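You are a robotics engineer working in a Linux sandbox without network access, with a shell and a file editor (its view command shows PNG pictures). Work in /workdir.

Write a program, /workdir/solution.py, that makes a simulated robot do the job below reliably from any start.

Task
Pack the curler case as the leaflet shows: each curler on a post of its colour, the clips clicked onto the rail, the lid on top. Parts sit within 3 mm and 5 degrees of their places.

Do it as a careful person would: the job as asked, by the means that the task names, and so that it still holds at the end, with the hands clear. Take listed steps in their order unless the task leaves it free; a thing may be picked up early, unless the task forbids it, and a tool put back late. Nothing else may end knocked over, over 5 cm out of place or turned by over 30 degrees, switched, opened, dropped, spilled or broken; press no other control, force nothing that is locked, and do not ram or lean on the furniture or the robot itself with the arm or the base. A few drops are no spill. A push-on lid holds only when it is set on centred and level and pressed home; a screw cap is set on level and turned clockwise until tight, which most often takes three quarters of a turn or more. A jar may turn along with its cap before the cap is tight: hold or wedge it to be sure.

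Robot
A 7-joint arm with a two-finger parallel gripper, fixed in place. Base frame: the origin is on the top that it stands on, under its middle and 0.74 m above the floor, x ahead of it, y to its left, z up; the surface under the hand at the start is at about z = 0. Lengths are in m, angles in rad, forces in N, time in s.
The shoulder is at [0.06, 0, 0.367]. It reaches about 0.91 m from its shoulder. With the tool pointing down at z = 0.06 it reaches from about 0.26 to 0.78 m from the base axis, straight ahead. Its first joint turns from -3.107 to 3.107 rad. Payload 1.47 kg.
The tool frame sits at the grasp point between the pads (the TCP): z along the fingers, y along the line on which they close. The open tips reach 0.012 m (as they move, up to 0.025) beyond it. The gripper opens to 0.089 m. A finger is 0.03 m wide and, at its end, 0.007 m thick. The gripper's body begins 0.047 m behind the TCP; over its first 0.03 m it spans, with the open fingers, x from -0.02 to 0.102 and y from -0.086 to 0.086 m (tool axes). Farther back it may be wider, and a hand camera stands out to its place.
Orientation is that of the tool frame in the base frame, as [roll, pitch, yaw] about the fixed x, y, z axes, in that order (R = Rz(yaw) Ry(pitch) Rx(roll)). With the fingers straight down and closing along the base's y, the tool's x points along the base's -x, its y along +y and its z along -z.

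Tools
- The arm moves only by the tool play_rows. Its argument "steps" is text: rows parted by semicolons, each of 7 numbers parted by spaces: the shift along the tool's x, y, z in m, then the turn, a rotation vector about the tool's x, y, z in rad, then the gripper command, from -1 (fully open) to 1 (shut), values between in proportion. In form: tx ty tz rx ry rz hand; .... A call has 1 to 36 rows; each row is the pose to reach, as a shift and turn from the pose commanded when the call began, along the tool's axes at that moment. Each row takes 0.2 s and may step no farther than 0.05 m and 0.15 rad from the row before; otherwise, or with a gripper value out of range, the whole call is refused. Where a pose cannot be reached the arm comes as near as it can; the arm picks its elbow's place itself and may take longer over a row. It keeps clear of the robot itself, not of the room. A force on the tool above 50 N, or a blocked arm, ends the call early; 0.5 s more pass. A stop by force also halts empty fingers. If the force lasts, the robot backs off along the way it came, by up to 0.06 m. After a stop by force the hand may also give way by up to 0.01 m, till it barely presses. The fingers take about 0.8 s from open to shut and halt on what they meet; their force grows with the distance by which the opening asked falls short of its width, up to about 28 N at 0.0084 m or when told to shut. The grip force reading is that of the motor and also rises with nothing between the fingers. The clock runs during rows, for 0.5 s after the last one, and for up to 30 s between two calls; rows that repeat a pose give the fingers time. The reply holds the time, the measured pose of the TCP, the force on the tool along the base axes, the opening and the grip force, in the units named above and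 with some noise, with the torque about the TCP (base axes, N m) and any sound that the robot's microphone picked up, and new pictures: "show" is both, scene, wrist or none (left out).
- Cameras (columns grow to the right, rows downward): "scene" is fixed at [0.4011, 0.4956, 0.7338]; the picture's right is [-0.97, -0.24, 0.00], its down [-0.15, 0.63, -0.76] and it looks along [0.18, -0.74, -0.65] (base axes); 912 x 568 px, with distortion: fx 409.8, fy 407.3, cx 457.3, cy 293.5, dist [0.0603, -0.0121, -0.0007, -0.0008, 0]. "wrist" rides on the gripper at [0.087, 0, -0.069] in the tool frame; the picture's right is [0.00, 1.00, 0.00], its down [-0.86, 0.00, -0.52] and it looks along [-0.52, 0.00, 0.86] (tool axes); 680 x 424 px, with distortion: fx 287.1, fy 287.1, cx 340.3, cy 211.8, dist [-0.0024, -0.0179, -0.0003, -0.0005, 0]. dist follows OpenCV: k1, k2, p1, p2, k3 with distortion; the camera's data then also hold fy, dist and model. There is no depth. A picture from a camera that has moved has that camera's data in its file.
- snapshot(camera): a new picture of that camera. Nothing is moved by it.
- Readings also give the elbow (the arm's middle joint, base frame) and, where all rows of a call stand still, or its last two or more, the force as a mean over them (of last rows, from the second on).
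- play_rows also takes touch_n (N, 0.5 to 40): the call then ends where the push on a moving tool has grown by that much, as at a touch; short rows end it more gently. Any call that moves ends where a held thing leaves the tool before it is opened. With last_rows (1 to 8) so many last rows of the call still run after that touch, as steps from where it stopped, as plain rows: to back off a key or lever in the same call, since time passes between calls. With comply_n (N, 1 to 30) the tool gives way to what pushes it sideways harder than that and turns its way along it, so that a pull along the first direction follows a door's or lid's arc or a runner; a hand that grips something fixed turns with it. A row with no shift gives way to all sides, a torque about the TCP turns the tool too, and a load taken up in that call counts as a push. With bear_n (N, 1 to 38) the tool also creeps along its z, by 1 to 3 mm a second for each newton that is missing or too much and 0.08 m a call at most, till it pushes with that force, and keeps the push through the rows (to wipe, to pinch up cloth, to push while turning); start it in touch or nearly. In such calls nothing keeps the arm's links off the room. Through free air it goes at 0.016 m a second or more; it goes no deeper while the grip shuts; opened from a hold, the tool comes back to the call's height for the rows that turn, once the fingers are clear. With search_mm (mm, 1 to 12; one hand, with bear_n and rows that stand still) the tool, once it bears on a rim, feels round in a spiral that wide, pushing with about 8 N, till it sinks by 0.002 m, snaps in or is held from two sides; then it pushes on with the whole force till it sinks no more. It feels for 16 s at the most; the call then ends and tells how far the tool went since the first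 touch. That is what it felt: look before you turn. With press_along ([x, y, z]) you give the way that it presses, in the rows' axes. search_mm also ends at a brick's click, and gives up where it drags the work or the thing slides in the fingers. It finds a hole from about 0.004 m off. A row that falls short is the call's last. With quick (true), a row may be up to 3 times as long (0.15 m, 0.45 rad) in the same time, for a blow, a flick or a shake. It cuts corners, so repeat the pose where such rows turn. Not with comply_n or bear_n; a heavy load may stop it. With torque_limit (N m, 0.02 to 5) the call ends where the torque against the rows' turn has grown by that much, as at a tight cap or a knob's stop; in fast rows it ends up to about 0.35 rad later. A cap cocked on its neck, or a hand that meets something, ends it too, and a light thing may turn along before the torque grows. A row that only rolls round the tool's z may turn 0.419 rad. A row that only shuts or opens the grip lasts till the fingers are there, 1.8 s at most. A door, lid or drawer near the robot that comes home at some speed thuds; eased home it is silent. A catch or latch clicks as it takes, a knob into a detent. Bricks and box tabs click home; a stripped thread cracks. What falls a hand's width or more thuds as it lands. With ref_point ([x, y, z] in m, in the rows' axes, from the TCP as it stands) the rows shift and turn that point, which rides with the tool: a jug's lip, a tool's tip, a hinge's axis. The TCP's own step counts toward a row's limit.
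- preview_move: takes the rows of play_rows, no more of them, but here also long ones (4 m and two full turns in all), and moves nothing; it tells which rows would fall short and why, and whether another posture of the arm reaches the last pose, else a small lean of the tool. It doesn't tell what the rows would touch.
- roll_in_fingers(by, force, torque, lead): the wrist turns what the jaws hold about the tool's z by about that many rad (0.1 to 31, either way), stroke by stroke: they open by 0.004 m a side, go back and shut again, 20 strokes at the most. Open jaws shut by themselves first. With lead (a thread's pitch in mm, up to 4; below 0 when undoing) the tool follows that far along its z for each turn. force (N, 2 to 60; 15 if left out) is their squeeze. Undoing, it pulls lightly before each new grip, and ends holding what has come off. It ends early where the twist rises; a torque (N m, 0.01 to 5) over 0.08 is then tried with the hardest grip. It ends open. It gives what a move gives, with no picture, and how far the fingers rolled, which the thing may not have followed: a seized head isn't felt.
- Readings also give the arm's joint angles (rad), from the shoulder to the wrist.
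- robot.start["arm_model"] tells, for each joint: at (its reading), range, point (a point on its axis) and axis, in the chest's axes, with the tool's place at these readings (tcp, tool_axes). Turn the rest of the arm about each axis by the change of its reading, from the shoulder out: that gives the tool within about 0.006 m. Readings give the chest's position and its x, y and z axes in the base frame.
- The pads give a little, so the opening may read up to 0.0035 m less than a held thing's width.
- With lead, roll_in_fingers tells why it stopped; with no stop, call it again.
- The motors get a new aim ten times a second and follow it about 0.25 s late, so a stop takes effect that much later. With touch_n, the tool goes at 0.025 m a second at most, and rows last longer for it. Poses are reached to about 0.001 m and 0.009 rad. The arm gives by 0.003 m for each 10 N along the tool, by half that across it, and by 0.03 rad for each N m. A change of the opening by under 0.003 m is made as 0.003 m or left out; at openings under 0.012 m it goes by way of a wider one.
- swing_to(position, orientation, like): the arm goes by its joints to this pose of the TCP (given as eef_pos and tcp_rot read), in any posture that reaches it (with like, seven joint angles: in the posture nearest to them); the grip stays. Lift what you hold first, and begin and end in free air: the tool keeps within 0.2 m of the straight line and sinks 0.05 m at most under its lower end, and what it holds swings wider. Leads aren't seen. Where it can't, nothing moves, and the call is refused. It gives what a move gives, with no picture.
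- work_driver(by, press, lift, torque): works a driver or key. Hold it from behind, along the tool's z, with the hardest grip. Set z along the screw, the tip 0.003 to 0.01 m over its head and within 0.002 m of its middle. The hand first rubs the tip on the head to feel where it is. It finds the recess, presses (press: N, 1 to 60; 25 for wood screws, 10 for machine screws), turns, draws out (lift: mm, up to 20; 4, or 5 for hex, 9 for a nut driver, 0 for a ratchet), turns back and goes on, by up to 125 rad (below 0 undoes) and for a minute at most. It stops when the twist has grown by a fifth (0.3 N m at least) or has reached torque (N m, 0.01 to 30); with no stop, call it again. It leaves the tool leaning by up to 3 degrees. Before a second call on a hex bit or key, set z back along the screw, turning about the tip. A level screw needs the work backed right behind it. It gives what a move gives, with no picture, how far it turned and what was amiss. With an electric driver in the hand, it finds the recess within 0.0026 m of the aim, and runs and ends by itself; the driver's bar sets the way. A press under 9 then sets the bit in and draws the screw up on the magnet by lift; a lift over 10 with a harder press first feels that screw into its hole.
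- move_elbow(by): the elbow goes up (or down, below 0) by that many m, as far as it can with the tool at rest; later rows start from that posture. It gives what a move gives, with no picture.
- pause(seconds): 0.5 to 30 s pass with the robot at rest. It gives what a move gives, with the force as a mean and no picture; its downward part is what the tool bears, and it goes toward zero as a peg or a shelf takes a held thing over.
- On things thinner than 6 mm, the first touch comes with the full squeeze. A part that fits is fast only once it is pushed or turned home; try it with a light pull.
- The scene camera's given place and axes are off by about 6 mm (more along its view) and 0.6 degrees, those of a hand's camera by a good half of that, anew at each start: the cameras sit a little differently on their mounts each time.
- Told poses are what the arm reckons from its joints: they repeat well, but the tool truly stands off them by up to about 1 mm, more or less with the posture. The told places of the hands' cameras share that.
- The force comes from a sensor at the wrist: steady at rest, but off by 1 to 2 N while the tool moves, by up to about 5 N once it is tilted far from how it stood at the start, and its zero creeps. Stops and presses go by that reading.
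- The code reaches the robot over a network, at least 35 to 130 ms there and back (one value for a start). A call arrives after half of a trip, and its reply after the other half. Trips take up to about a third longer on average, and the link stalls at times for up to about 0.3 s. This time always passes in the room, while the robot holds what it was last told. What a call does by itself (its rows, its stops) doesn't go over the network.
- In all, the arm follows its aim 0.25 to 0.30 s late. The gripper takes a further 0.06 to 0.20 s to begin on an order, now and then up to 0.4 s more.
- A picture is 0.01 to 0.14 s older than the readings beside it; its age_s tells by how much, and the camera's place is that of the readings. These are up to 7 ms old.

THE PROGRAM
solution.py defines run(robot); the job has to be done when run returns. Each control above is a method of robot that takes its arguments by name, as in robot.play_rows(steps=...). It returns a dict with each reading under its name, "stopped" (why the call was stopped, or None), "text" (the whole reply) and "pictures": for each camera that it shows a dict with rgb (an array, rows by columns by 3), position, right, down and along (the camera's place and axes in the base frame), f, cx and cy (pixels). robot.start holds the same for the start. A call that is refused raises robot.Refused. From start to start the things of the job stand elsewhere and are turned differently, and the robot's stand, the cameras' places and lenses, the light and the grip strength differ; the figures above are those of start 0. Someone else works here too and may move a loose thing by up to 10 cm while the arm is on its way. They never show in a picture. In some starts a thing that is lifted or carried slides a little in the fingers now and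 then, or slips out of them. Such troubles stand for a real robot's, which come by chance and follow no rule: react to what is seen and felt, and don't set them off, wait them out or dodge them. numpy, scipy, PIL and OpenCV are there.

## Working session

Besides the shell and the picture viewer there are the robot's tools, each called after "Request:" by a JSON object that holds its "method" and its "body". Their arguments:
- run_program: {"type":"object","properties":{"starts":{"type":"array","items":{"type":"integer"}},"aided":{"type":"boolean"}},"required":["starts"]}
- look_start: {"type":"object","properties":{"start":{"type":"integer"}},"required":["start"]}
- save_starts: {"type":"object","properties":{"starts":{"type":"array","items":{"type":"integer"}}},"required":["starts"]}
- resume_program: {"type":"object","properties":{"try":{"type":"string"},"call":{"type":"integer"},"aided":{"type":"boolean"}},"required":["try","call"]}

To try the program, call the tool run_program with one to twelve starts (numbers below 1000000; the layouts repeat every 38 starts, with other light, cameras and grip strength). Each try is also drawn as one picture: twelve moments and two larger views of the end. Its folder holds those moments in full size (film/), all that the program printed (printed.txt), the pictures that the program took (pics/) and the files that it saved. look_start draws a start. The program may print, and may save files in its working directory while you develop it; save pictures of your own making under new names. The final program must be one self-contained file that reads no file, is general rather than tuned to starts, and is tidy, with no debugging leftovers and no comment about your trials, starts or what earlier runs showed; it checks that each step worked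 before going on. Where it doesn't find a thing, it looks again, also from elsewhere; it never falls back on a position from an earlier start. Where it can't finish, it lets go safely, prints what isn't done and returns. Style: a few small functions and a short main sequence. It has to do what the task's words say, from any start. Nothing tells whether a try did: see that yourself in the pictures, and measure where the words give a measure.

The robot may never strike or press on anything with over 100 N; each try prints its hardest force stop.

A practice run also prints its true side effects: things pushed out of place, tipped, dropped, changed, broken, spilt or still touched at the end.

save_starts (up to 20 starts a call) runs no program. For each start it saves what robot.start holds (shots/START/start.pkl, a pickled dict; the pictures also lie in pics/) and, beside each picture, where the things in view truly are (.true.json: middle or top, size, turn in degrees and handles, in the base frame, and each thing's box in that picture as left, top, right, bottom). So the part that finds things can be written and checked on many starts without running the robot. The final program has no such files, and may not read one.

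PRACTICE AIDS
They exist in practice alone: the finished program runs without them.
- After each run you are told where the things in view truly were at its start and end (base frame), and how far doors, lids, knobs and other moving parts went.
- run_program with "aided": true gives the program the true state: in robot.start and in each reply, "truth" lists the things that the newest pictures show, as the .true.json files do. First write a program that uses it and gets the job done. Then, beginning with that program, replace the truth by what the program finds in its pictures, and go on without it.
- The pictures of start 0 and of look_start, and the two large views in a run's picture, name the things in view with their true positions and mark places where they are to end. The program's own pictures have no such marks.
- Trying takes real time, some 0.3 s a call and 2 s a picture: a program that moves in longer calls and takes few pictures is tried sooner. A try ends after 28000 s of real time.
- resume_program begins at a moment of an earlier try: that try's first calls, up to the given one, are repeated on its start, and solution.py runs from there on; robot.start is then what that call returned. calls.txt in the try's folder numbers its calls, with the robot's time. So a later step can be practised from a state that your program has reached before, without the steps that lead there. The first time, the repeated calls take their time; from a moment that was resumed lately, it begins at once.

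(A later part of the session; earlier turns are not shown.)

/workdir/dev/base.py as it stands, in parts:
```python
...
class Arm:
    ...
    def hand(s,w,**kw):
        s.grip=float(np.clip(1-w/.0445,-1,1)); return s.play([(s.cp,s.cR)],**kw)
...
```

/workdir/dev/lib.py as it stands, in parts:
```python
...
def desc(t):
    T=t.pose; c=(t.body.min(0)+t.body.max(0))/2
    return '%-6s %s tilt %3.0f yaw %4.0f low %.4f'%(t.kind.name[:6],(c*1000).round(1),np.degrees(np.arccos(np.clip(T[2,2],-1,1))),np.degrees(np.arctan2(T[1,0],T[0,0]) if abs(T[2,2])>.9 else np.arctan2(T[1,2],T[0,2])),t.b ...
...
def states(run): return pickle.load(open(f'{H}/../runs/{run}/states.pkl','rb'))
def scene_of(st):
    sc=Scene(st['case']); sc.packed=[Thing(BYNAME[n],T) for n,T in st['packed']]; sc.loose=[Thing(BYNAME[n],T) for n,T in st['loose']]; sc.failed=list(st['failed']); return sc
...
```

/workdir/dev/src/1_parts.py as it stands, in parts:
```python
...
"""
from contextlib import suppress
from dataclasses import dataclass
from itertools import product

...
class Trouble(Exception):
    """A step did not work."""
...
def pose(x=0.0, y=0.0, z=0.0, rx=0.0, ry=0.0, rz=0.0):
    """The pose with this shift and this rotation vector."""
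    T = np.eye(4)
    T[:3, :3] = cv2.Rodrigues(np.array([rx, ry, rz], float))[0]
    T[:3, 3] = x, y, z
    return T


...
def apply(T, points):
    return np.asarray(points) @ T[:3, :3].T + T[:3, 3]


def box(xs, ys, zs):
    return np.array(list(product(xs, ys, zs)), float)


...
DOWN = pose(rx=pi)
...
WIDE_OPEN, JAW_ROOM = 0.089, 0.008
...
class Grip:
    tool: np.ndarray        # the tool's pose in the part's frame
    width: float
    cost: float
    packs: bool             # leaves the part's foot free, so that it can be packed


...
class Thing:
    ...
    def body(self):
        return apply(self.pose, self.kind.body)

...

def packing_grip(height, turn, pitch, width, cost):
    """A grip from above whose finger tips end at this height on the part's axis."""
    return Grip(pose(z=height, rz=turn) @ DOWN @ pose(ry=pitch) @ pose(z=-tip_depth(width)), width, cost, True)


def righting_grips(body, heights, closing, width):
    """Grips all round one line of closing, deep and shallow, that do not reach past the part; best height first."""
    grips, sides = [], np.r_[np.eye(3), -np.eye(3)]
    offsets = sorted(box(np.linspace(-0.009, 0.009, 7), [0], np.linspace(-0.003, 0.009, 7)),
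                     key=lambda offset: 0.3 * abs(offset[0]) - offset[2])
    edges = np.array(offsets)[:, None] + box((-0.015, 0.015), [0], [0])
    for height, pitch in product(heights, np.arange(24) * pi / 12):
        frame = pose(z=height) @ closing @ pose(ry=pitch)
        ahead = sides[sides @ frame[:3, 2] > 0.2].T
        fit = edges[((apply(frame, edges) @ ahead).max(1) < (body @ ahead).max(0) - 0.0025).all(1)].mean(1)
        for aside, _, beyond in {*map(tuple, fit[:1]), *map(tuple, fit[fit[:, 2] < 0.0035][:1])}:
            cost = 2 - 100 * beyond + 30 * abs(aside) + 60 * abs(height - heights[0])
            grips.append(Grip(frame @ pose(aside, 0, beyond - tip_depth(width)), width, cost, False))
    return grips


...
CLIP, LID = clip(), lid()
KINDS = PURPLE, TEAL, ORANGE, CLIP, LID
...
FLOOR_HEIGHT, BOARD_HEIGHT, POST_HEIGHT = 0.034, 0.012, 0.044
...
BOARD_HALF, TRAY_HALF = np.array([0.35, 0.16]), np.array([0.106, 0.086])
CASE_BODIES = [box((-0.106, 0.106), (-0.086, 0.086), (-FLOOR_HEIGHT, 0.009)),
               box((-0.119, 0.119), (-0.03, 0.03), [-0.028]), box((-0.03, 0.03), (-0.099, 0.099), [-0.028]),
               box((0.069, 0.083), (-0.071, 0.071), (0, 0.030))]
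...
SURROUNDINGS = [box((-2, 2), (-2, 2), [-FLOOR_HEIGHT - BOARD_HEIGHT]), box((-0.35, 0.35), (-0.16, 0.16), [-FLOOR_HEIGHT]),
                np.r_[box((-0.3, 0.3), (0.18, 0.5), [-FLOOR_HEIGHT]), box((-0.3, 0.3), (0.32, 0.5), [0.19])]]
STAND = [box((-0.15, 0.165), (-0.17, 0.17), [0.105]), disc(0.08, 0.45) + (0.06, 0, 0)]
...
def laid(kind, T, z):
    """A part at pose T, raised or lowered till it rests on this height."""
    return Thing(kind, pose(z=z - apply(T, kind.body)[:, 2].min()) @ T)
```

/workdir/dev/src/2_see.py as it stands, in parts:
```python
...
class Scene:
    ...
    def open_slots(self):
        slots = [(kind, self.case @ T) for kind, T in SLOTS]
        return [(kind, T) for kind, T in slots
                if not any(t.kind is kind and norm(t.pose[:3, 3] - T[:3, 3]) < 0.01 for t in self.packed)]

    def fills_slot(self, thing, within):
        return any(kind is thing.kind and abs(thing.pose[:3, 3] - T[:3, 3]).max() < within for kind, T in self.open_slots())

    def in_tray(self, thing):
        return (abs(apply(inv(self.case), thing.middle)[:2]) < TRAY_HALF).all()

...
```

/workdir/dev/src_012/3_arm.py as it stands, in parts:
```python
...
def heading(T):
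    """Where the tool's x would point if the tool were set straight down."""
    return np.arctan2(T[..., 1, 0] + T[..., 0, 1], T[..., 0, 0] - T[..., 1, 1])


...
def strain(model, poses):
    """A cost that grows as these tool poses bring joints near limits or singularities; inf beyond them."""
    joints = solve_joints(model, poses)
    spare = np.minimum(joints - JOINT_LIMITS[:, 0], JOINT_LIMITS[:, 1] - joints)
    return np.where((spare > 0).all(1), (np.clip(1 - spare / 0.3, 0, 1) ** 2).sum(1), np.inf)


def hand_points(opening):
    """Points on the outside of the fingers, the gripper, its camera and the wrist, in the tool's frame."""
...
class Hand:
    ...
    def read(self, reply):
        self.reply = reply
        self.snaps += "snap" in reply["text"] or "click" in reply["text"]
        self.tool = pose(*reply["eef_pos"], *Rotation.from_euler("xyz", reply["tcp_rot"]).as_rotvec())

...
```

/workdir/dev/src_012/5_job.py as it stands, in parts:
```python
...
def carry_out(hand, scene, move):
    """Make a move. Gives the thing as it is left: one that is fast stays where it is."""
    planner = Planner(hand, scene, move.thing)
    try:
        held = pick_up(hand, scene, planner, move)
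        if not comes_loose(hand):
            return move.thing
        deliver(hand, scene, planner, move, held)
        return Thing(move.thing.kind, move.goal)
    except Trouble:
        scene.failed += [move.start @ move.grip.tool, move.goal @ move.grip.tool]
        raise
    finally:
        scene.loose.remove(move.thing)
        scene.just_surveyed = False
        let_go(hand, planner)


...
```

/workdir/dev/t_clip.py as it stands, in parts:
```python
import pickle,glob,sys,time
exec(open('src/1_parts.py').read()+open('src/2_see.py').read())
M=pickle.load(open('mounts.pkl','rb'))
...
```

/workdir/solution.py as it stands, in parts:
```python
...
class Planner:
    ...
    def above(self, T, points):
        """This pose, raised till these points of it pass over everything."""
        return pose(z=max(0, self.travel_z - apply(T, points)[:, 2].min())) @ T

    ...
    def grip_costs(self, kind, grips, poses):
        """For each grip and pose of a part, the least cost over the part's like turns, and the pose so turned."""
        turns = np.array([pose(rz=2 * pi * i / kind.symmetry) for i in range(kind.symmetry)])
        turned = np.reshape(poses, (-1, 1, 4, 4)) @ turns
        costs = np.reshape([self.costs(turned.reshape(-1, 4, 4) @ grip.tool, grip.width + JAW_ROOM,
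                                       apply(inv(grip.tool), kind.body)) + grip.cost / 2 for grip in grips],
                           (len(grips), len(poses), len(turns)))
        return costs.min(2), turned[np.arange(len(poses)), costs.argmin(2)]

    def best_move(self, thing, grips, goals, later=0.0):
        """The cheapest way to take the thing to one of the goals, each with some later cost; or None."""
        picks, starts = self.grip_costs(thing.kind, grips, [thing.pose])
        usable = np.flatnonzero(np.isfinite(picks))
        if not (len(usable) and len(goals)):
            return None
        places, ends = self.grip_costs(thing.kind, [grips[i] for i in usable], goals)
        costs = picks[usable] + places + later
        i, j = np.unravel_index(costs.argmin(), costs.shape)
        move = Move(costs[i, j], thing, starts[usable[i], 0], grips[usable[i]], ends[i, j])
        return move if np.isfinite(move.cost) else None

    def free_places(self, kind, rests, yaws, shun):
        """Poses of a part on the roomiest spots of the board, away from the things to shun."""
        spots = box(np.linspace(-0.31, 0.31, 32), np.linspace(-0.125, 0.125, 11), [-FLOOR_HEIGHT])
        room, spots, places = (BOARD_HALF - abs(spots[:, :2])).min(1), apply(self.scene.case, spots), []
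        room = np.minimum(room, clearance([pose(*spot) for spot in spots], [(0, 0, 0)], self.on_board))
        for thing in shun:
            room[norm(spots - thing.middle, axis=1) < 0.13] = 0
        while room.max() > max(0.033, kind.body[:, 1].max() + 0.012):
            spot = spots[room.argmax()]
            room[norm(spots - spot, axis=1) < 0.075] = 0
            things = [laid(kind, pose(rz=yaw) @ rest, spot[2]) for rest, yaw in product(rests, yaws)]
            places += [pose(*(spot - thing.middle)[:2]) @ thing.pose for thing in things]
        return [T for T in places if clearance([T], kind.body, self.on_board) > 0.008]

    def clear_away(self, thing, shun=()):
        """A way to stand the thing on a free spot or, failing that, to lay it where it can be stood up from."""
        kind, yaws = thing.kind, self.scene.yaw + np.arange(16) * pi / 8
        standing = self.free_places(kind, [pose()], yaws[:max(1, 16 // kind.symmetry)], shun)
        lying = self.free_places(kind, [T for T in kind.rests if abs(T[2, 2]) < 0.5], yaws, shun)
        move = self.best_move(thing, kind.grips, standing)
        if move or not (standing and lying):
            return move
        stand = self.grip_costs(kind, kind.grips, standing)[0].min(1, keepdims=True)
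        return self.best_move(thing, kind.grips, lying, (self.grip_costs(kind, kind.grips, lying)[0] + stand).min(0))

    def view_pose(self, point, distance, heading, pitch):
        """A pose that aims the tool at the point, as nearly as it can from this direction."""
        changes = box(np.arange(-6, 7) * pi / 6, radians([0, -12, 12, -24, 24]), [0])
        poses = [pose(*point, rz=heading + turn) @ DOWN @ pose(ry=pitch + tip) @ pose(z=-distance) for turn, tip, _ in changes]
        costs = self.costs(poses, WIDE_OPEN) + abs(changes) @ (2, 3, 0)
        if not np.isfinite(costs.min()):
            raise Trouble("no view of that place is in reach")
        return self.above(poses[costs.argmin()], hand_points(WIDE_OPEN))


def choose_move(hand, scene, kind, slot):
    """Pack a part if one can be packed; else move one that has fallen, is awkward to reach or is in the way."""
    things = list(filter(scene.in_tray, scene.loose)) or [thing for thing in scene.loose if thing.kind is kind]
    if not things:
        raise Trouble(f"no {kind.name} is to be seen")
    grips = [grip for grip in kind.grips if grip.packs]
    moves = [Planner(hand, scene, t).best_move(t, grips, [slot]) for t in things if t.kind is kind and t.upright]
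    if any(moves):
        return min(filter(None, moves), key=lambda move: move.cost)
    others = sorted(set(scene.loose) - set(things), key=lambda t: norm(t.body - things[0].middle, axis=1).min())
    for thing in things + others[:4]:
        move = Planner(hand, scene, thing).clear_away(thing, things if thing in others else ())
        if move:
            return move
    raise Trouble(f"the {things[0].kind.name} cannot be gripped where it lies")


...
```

```bash
cd /workdir/dev; cat > src/4_plan.py <<'E'


# ---------------------------------------------------------------- planning

@dataclass
class Move:
    cost: float
    thing: Thing
    start: np.ndarray       # its pose, turned to suit the grip
    grip: Grip
    goal: np.ndarray


def columns(bodies):
    """Convex bodies filled up from below: the faces and the bounds of each."""
    bodies = [np.r_[body, body * (1, 1, 0) - (0, 0, 1)] for body in bodies]
    return [(np.unique(ConvexHull(body).equations.round(6), axis=0), body.min(0), body.max(0)) for body in bodies]


def clearance(poses, points, obstacles, most=0.02):
    """For each pose, how near these points of it come to the obstacles, up to the most that matters."""
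    placed = (np.array(poses) @ np.insert(points, 3, 1, axis=1).T).transpose(1, 0, 2).reshape(4, -1)
    room = np.full(placed.shape[1], most)
    for faces, low, high in obstacles:
        near = np.flatnonzero(placed[2] < high[2] + most)
        for axis in (0, 1):
            near = near[abs(placed[axis, near] - (low + high)[axis] / 2) < (high - low)[axis] / 2 + most]
        room[near] = np.minimum(room[near], (faces @ placed[:, near]).max(0))
    return room.reshape(len(poses), -1).min(1)


class Planner:
    """Chooses tool poses that the arm reaches and that keep the hand clear of all but the given things."""

    def __init__(self, hand, scene, but=()):
        self.model, self.scene = hand.model, scene
        on_board = [apply(scene.case, body) for body in CASE_BODIES]
        on_board += [solid for thing in scene.packed + scene.loose if thing not in but for solid in thing.solids]
        self.on_board = columns(on_board)
        self.obstacles = self.on_board + columns([apply(scene.case, body) for body in SURROUNDINGS] + STAND)
        self.travel_z = max(scene.board_z + 0.1, *(body[:, 2].max() for body in on_board)) + 0.015

    def above(self, T, points):
        """This pose, raised till these points of it pass over everything."""
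        return pose(z=max(0, self.travel_z - apply(T, points)[:, 2].min())) @ T

    def costs(self, poses, opening, lowest=np.inf, most_roll=0.15):
        """The cost of bringing the tool down to each pose, with a load that reaches so low; inf where it cannot be."""
        points, roll = hand_points(opening), abs(poses[:, 2, 1])
        costs = np.where((poses[:, 2, 2] < -0.4) & (roll < most_roll), 10 * roll, np.inf)
        for good in np.array_split(np.flatnonzero(costs < np.inf), len(poses) // 10000 + 1):
            room = clearance(poses[good], points, self.obstacles) if len(good) else np.empty(0)
            costs[good] += np.where(room > 0.001, 2 * np.exp(-room / 0.004), np.inf)
        good = costs < np.inf
        if good.any():
            low, high = poses[good], poses[good]
            lowest = np.minimum(np.broadcast_to(lowest, len(poses))[good], (low[:, 2, :3] @ points.T).min(1) + low[:, 2, 3])
            high[:, 2, 3] += np.maximum(0, self.travel_z - lowest)
            costs[good] += strain(self.model, np.r_[low, high]).reshape(2, -1).max(0)
            for T in self.scene.failed:
                costs[good] += 2 * ((abs(low - T) * (1, 1, 1, 10)).max((1, 2)) < 0.1)
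        return costs

    def grip_costs(self, kind, grips, poses, most_roll=0.15):
        """For each grip and pose of a part, the least cost over the part's like turns, and the pose so turned."""
        turns = np.array([pose(rz=2 * pi * i / kind.symmetry) for i in range(kind.symmetry)])
        turned = np.array(poses)[:, None] @ turns
        lowest = np.repeat([apply(T, kind.body)[:, 2].min() for T in poses], len(turns))
        costs = np.zeros((len(grips), len(poses), len(turns))) + [[[grip.cost / 2]] for grip in grips]
        for width in {grip.width for grip in grips}:
            rows = [i for i, grip in enumerate(grips) if grip.width == width]
            tools = np.array([turned @ grips[i].tool for i in rows])
            costs[rows] += self.costs(tools.reshape(-1, 4, 4), width + JAW_ROOM, np.tile(lowest, len(rows)),
                                      most_roll).reshape(tools.shape[:3])
        return costs.min(2), turned[np.arange(len(poses)), costs.argmin(2)]

    def picks(self, thing, grips):
        """The cheapest ways to grip the thing, a few for each direction of the tool: cost, grip and turned pose."""
        costs, starts = self.grip_costs(thing.kind, grips, [thing.pose], most_roll=0.6)
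        by_direction = defaultdict(list)
        for i in np.argsort(costs[:, 0]):
            if costs[i, 0] < np.inf:
                by_direction[tuple(grips[i].tool[:3, :3].round(2).flat)].append((costs[i, 0], grips[i], starts[i, 0]))
        return [pick for picks in by_direction.values() for pick in picks[:2]]

    def best_move(self, thing, picks, goals, later=0.0):
        """The cheapest way to take the thing to one of the goals, each with some later cost; or None."""
        if not (picks and goals):
            return None
        costs, ends = self.grip_costs(thing.kind, [grip for _, grip, _ in picks], goals)
        costs = costs + later + [[cost] for cost, _, _ in picks]
        i, j = np.unravel_index(costs.argmin(), costs.shape)
        return Move(costs[i, j], thing, picks[i][2], picks[i][1], ends[i, j]) if costs[i, j] < np.inf else None

    def free_places(self, kind, rests, yaws, shun):
        """Poses of a part on the roomiest spots of the board, away from the things to shun."""
        spots = box(np.linspace(-0.31, 0.31, 32), np.linspace(-0.125, 0.125, 11), [-FLOOR_HEIGHT])
        room, spots, places = (BOARD_HALF - abs(spots[:, :2])).min(1), apply(self.scene.case, spots), []
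        room = np.minimum(room, clearance([pose(*spot) for spot in spots], [(0, 0, 0)], self.on_board, most=0.15))
        for thing in shun:
            room[norm(spots - thing.middle, axis=1) < 0.13] = 0
        while room.max() > max(0.033, kind.body[:, 1].max() + 0.012):
            spot = spots[room.argmax()]
            room[norm(spots - spot, axis=1) < 0.075] = 0
            things = [laid(kind, pose(rz=yaw) @ rest, spot[2]) for rest, yaw in product(rests, yaws)]
            places += [pose(*(spot - thing.middle)[:2]) @ thing.pose for thing in things]
        return [T for T in places if clearance([T], kind.body, self.on_board) > 0.008]

    def clear_away(self, thing, shun=()):
        """A way to stand the thing on a free spot or, failing that, to lay it where it can be stood up from."""
        kind, yaws = thing.kind, self.scene.yaw + np.arange(16) * pi / 8
        picks = self.picks(thing, kind.grips)
        standing = self.free_places(kind, [pose()], yaws[:max(1, 16 // kind.symmetry)], shun)
        lying = self.free_places(kind, [T for T in kind.rests if abs(T[2, 2]) < 0.5], yaws, shun)
        move = self.best_move(thing, picks, standing)
        if move or not (picks and standing and lying):
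            return move
        grips = [grip for grip in kind.grips if grip.main]
        stand = self.grip_costs(kind, grips, standing)[0].min(1, keepdims=True)
        later = np.minimum((self.grip_costs(kind, grips, lying)[0] + stand).min(0), 20)
        return self.best_move(thing, picks, lying, later)

    def view_pose(self, point, distance, heading, pitch):
        """A pose that aims the tool at the point, as nearly as it can from this direction."""
        changes = box(np.arange(-6, 7) * pi / 6, radians([0, -12, 12, -24, 24]), [0])
        poses = np.array([self.above(pose(*point, rz=heading + turn) @ DOWN @ pose(ry=pitch + tip) @ pose(z=-distance),
                                     hand_points(WIDE_OPEN)) for turn, tip, _ in changes])
        costs = self.costs(poses, WIDE_OPEN) + abs(changes) @ (2, 3, 0)
        if costs.min() == np.inf:
            raise Trouble("no view of that place is in reach")
        return poses[costs.argmin()]


def make_room(hand, scene, thing):
    """A move of one of the fewest neighbours that keep the jaws from the thing, or None."""
    movable = [t for t in scene.loose + scene.packed if t is not thing and (t in scene.loose or t.kind is not CLIP)]
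    near = sorted(movable, key=lambda t: norm(t.body - thing.middle, axis=1).min())[:6]
    for count in (1, 2, 3, 4, 6):
        for group in combinations(near, min(count, len(near))):
            if Planner(hand, scene, [thing, *group]).picks(thing, thing.kind.grips):
                for other in group:
                    move = Planner(hand, scene, [other]).clear_away(other, shun=[thing])
                    if move:
                        return move
    return None


def choose_move(hand, scene, kind, slot):
    """Pack a part if one can be packed; else move one that has fallen, is awkward to reach or is in the way."""
    things = list(filter(scene.in_tray, scene.loose)) or [thing for thing in scene.loose if thing.kind is kind]
    if not things:
        raise Trouble(f"no {kind.name} is to be seen")
    planners = {thing: Planner(hand, scene, [thing]) for thing in things}
    grips = [grip for grip in kind.grips if grip.packs]
    moves = [planners[t].best_move(t, planners[t].picks(t, grips), [slot]) for t in things if t.kind is kind and t.upright]
    if any(moves):
        return min(filter(None, moves), key=lambda move: move.cost)
    for move in chain((planners[t].clear_away(t) for t in things), (make_room(hand, scene, t) for t in things)):
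        if move:
            return move
    raise Trouble(f"the {things[0].kind.name} cannot be gripped where it lies")
E
python - <<'E'
p='src/1_parts.py'; s=open(p).read()
s=s.replace("from contextlib","from collections import defaultdict\nfrom contextlib").replace("import product","import chain, combinations, product")
s=s.replace('''    packs: bool             # leaves the part's foot free, so that it can be packed
''','''    packs: bool = True      # leaves the part's foot free, so that it can be packed
    main: bool = True       # the best of those from its direction
''')
s=s.replace("width, cost, True)","width, cost)")
s=s.replace('''width, cost, False))''','''width, cost,
                              packs=False, main=height == heights[0] and beyond == fit[0, 2]))''')
open(p,'w').write(s)
p='src/5_job.py'; s=open(p).read()
s=s.replace("Planner(hand, scene, move.thing)","Planner(hand, scene, [move.thing])")
s=s.replace("        scene.loose.remove(move.thing)\n        scene.just","        scene.forget(move.thing)\n        scene.just")
open(p,'w').write(s)
p='src/2_see.py'; s=open(p).read()
s=s.replace('''    def in_tray(self''','''    def forget(self, thing):
        (self.loose if thing in self.loose else self.packed).remove(thing)

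    def in_tray(self''')
open(p,'w').write(s)
E
cat >> lib.py <<'E'
def mdesc(m):
    d = lambda T: '%s hd %.0f p %.0f r %.0f' % ((T[:3, 3] * 1000).round(0), np.degrees(heading(T)), np.degrees(np.arcsin(T[2, 0])), np.degrees(np.arcsin(T[2, 1])))
    return 'cost %.2f w %.0f %s at %s | %s -> %s %s'%(m.cost,m.grip.width*1000,m.thing.kind.name[:6],(m.thing.middle*1000).round(),d(m.start@m.grip.tool),d(m.goal@m.grip.tool),'UP' if m.goal[2,2]>.9 else 'LAY')
def play_out(sc,limit=30,verbose=True,until=None):
    """run the planner with perfect execution; returns number of extra moves or None"""
    extra=0
    while sc.open_slots() and limit:
        limit-=1; k,slot=sc.open_slots()[0]; t0=time.time()
        try: m=choose_move(FakeHand,sc,k,slot)
        except Trouble as e:
            if verbose: print('   TROUBLE',e,'%.0fs'%(time.time()-t0))
            return None
        sc.forget(m.thing); t=Thing(m.thing.kind,m.goal); packs=sc.fills_slot(t,.001); (sc.packed if packs else sc.loose).append(t); extra+=not packs
        if verbose and (not packs or verbose>1): print('  %.0fs'%(time.time()-t0),mdesc(m))
        if until and until(sc): return extra
    return extra if limit else None
E
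cat > t_e.py <<'E'
from lib import *
print([(len(k.grips),sum(g.main for g in k.grips)) for k in KINDS])
for run,look in (('012_start10',24),('012_start13',30),('012_start11',56)):
    S,T=states(run); st=[s for n,s in S if n=='take_step' and s['look']==look][0]; sc=scene_of(st); print(run,[desc(t) for t in sc.loose if not t.upright]); t0=time.time()
    print(play_out(sc),'%.0fs'%(time.time()-t0))
E
python t_e.py
```

```text
[(729, np.int64(55)), (701, np.int64(55)), (669, np.int64(55)), (194, np.int64(90)), (7, 7)]
012_start10 ['purple [ 449.1 -188.    83.8] tilt  42 yaw -156 low 0.0473']
  2s cost 3.40 w 37 purple at [ 449. -188.   84.] | [ 437. -194.  121.] hd 21 p -3 r -2 -> [524. -22.  81.] hd 31 p -45 r 0 UP
1 7s
012_start13 ['purple [342.3 -74.5  30.3] tilt  90 yaw -112 low 0.0123', 'teal c [273.3 -98.5  27.3] tilt  90 yaw   64 low 0.0123']
  1s cost 3.42 w 37 purple at [342. -75.  30.] | [343. -72.  43.] hd -112 p -30 r 0 -> [ 631. -133.   43.] hd -105 p 60 r 0 UP
  9s cost 4.97 w 31 teal c at [273. -98.  27.] | [274. -97.  48.] hd -116 p -15 r 0 -> [323.  90.  48.] hd -45 p -15 r 0 LAY
  1s cost 2.18 w 31 teal c at [324.  89.  27.] | [316.  97.  45.] hd 135 p -45 r 0 -> [519. -15.  57.] hd -105 p 45 r 0 UP
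3 15s
012_start11 ['orange [242.  -24.4  24.5] tilt  90 yaw  173 low 0.0125']
  13s cost 5.84 w 25 orange at [242. -24.  25.] | [240. -24.  45.] hd -7 p -30 r 0 -> [368.  76.  45.] hd 90 p -30 r 0 LAY
  1s cost 2.49 w 25 orange at [368.  78.  25.] | [368.  70.  44.] hd -90 p -30 r 0 -> [ 626. -124.   54.] hd -90 p 60 r 0 UP
2 15s
```

```bash
cd /workdir; wc -l dev/src/*.py; cat dev/src/1_parts.py
```

```text
  212 dev/src/1_parts.py
  294 dev/src/2_see.py
  150 dev/src/3_arm.py
  161 dev/src/4_plan.py
  242 dev/src/5_job.py
   68 dev/src/dbg.py
 1127 total
"""Pack the curler case: curlers onto the posts of their colour, clips onto the rail, lid on top.

Poses are 4x4 matrices in the base frame; a part's frame has its origin in the middle of its foot.
"""
from collections import defaultdict
from contextlib import suppress
from dataclasses import dataclass
from itertools import chain, combinations, product

import cv2
import numpy as np
from numpy import cos, pi, radians, sin
from numpy.linalg import inv, norm
from scipy.ndimage import binary_fill_holes
from scipy.optimize import least_squares
from scipy.spatial import ConvexHull
from scipy.spatial.transform import Rotation


class Trouble(Exception):
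    """A step did not work."""


# ---------------------------------------------------------------- geometry

def pose(x=0.0, y=0.0, z=0.0, rx=0.0, ry=0.0, rz=0.0):
    """The pose with this shift and this rotation vector."""
    T = np.eye(4)
    T[:3, :3] = cv2.Rodrigues(np.array([rx, ry, rz], float))[0]
    T[:3, 3] = x, y, z
    return T


def numbers(T):
    """Shift and rotation vector of a pose."""
    return np.r_[T[:3, 3], Rotation.from_matrix(T[:3, :3]).as_rotvec()]


def apply(T, points):
    return np.asarray(points) @ T[:3, :3].T + T[:3, 3]


def box(xs, ys, zs):
    return np.array(list(product(xs, ys, zs)), float)


def disc(radius, z, n=20):
    a = np.arange(n) * 2 * pi / n
    return np.c_[radius * cos(a), radius * sin(a), np.full(n, z)]


def prism(outline, half_length):
    """An x-z outline drawn out along y."""
    return np.array([(x, y, z) for x, z in outline for y in (-half_length, half_length)])


def wrap(angle):
    return (angle + pi) % (2 * pi) - pi


def tip_depth(opening):
    """How far the finger tips reach beyond the TCP; they swing on links."""
    return np.sqrt(0.0547 ** 2 - (opening / 2 - 0.0094) ** 2) - 0.030


DOWN = pose(rx=pi)
SHOULDER = np.array([0.06, 0, 0.367])
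WIDE_OPEN, JAW_ROOM = 0.089, 0.008
JOINT_LIMITS = np.array([(-3, 3), (-1.9, 1.95), (-1, 1), (0.55, 3.1), (-1.7, 1.7), (0.1, 3), (-2.9, 2.9)])


# ---------------------------------------------------------------- the parts' shapes and colours

@dataclass
class Grip:
    tool: np.ndarray        # the tool's pose in the part's frame
    width: float
    cost: float
    packs: bool = True      # leaves the part's foot free, so that it can be packed
    main: bool = True       # the best of those from its direction


@dataclass(eq=False)
class Kind:
    name: str
    colour: str
    pieces: list            # convex pieces in that colour
    body: np.ndarray        # corners of the whole part
    rests: list             # ways in which it can rest, upright first
    symmetry: int           # it looks the same after this fraction of a turn about its z
    grips: list
    entry: float            # how far above its place it may first touch the case
    presses: tuple = ()     # forces with which it is pressed home, in turn
    faces: tuple = ()       # outlines of flat faces that are not in its colour, anticlockwise from outside


@dataclass(eq=False)
class Thing:
    kind: Kind
    pose: np.ndarray

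    @property
    def middle(self):
        return self.coloured.mean(0)

    @property
    def body(self):
        return apply(self.pose, self.kind.body)

    @property
    def coloured(self):
        return apply(self.pose, np.concatenate(self.kind.pieces))

    @property
    def solids(self):
        return [self.body] if self.kind is LID else [apply(self.pose, piece) for piece in self.kind.pieces]

    def moved(self, change, frame=np.eye(4)):
        return Thing(self.kind, frame @ change @ inv(frame) @ self.pose)

    @property
    def upright(self):
        return self.pose[2, 2] > 0.97


def packing_grip(height, turn, pitch, width, cost):
    """A grip from above whose finger tips end at this height on the part's axis."""
    return Grip(pose(z=height, rz=turn) @ DOWN @ pose(ry=pitch) @ pose(z=-tip_depth(width)), width, cost)


def righting_grips(body, heights, closing, width):
    """Grips all round one line of closing, deep and shallow, that do not reach past the part; best height first."""
    grips, sides = [], np.r_[np.eye(3), -np.eye(3)]
    offsets = sorted(box(np.linspace(-0.009, 0.009, 7), [0], np.linspace(-0.003, 0.009, 7)),
                     key=lambda offset: 0.3 * abs(offset[0]) - offset[2])
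    edges = np.array(offsets)[:, None] + box((-0.015, 0.015), [0], [0])
    for height, pitch in product(heights, np.arange(24) * pi / 12):
        frame = pose(z=height) @ closing @ pose(ry=pitch)
        ahead = sides[sides @ frame[:3, 2] > 0.2].T
        fit = edges[((apply(frame, edges) @ ahead).max(1) < (body @ ahead).max(0) - 0.0025).all(1)].mean(1)
        for aside, _, beyond in {*map(tuple, fit[:1]), *map(tuple, fit[fit[:, 2] < 0.0035][:1])}:
            cost = 2 - 100 * beyond + 30 * abs(aside) + 60 * abs(height - heights[0])
            grips.append(Grip(frame @ pose(aside, 0, beyond - tip_depth(width)), width, cost,
                              packs=False, main=height == heights[0] and beyond == fit[0, 2]))
    return grips


def curler(colour, radius):
    body, width = np.r_[disc(radius, 0), disc(radius, 0.066)], 2 * radius + 0.001
    grips = [packing_grip(0.036, 0, radians(p), width, abs(p) / 15) for p in (0, -6, -12, -18, 10, 20, 30)]
    grips += righting_grips(body, [0.04, *np.arange(0.007, 0.06, 0.004)], pose(), width)
    grips += righting_grips(body, [0.033], pose(rx=pi / 2), 0.066)
    cap, hole = disc(radius - 0.0035, 0.066), disc(radius / 2, 0)[::-1]
    return Kind(colour + " curler", colour, [body], body, [pose(), pose(ry=pi / 2), DOWN], 24, grips,
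                entry=0.048, faces=(cap, hole))


def clip():
    leg = [(0.0044, 0), (0.0112, 0), (0.012, 0.008), (0.0084, 0.021), (0.0028, 0.021), (0.0028, 0.003)]
    wing = [(0.004, 0.024), (0.007, 0.024), (0.0108, 0.037), (0.0079, 0.037)]
    pieces = [prism(outline, half) * (side, 1, 1) for outline, half in ((leg, 0.013), (wing, 0.009))
              for side in (1, -1)]
    pieces.append(box((-0.0084, 0.0084), (-0.013, 0.013), (0.021, 0.024)))
    pitches = radians([0, 8, -8, 16, -16, 22, -22, 28, -28])
    grips = [packing_grip(0.0265 + 0.0084 * abs(sin(p)), 0, p, 0.018, 2 * abs(p)) for p in pitches]
    grips += [packing_grip(0.0265, pi / 2, p, 0.0215, 1.5 + 2 * abs(p)) for p in pitches]
    body = np.concatenate(pieces)
    grips += righting_grips(body, (0.014, 0.009, 0.019), pose(), 0.026)
    grips += righting_grips(body, (0.011,), pose(rz=pi / 2), 0.024)
    grips += righting_grips(body, (0.0185,), pose(rx=pi / 2), 0.037)
    return Kind("clip", "pink", pieces, body, [pose(), pose(ry=radians(92)), pose(rx=pi / 2), DOWN], 2, grips,
                entry=0.024, presses=(15, 22, 28, 33, 38, 38))


def lid():
    handle = box((-0.030, 0.030), (-0.006, 0.006), (0.077, 0.095))
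    body = np.r_[box((-0.101, 0.101), (-0.081, 0.081), (0, 0.077)), handle]
    grips = [packing_grip(0.080 + 0.015 * abs(sin(p)), 0, p, 0.014, 3 * abs(p)) for p in radians([0, 8, -8, 16, -16, 24, -24])]
    return Kind("lid", "purple", [handle], body, [pose()], 2, grips, entry=0.013, presses=(20,))


HUES = {"purple": (241, 290, 0.29), "teal": (165, 201, 0.38), "orange": (14, 31, 0.48), "pink": (295, 358, 0.17)}
PURPLE, TEAL, ORANGE = curler("purple", 0.018), curler("teal", 0.015), curler("orange", 0.012)
CLIP, LID = clip(), lid()
KINDS = PURPLE, TEAL, ORANGE, CLIP, LID

# The case's frame: origin in the middle of its floor, x toward the rail, y toward the purple posts.
POSTS = [(kind, pose(x, y)) for kind, y in ((PURPLE, 0.048), (TEAL, -0.002), (ORANGE, -0.048))
         for x in (-0.068, -0.018, 0.032)]
BAYS = [(CLIP, pose(0.076, y, 0.0095)) for y in (0.051, 0.017, -0.017, -0.051)]
SLOTS = POSTS + BAYS + [(LID, pose())]      # in the leaflet's order
FLOOR_HEIGHT, BOARD_HEIGHT, POST_HEIGHT = 0.034, 0.012, 0.044
RING_RADII = {"purple": 0.012, "teal": 0.0106, "orange": 0.009}
BOARD_HALF, TRAY_HALF = np.array([0.35, 0.16]), np.array([0.106, 0.086])
CASE_BODIES = [box((-0.106, 0.106), (-0.086, 0.086), (-FLOOR_HEIGHT, 0.009)),
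               box((-0.119, 0.119), (-0.03, 0.03), [-0.028]), box((-0.03, 0.03), (-0.099, 0.099), [-0.028]),
               box((0.069, 0.083), (-0.071, 0.071), (0, 0.030))]
CASE_BODIES += [apply(T, np.r_[disc(radius, 0, 12), disc(radius, POST_HEIGHT, 12)])
                for kind, T in POSTS for radius in [RING_RADII[kind.colour] - 0.004]]
# The hand keeps off the table, the board, the side on which the leaflet stands, and the robot's own stand.
SURROUNDINGS = [box((-2, 2), (-2, 2), [-FLOOR_HEIGHT - BOARD_HEIGHT]), box((-0.35, 0.35), (-0.16, 0.16), [-FLOOR_HEIGHT]),
                np.r_[box((-0.3, 0.3), (0.18, 0.5), [-FLOOR_HEIGHT]), box((-0.3, 0.3), (0.32, 0.5), [0.19])]]
STAND = [box((-0.15, 0.165), (-0.17, 0.17), [0.105]), disc(0.08, 0.45) + (0.06, 0, 0)]


def near_board(case, points, margin):
    return (abs(apply(inv(case), points)[..., :2]) < BOARD_HALF + margin).all(-1)


def laid(kind, T, z):
    """A part at pose T, raised or lowered till it rests on this height."""
    return Thing(kind, pose(z=z - apply(T, kind.body)[:, 2].min()) @ T)
```

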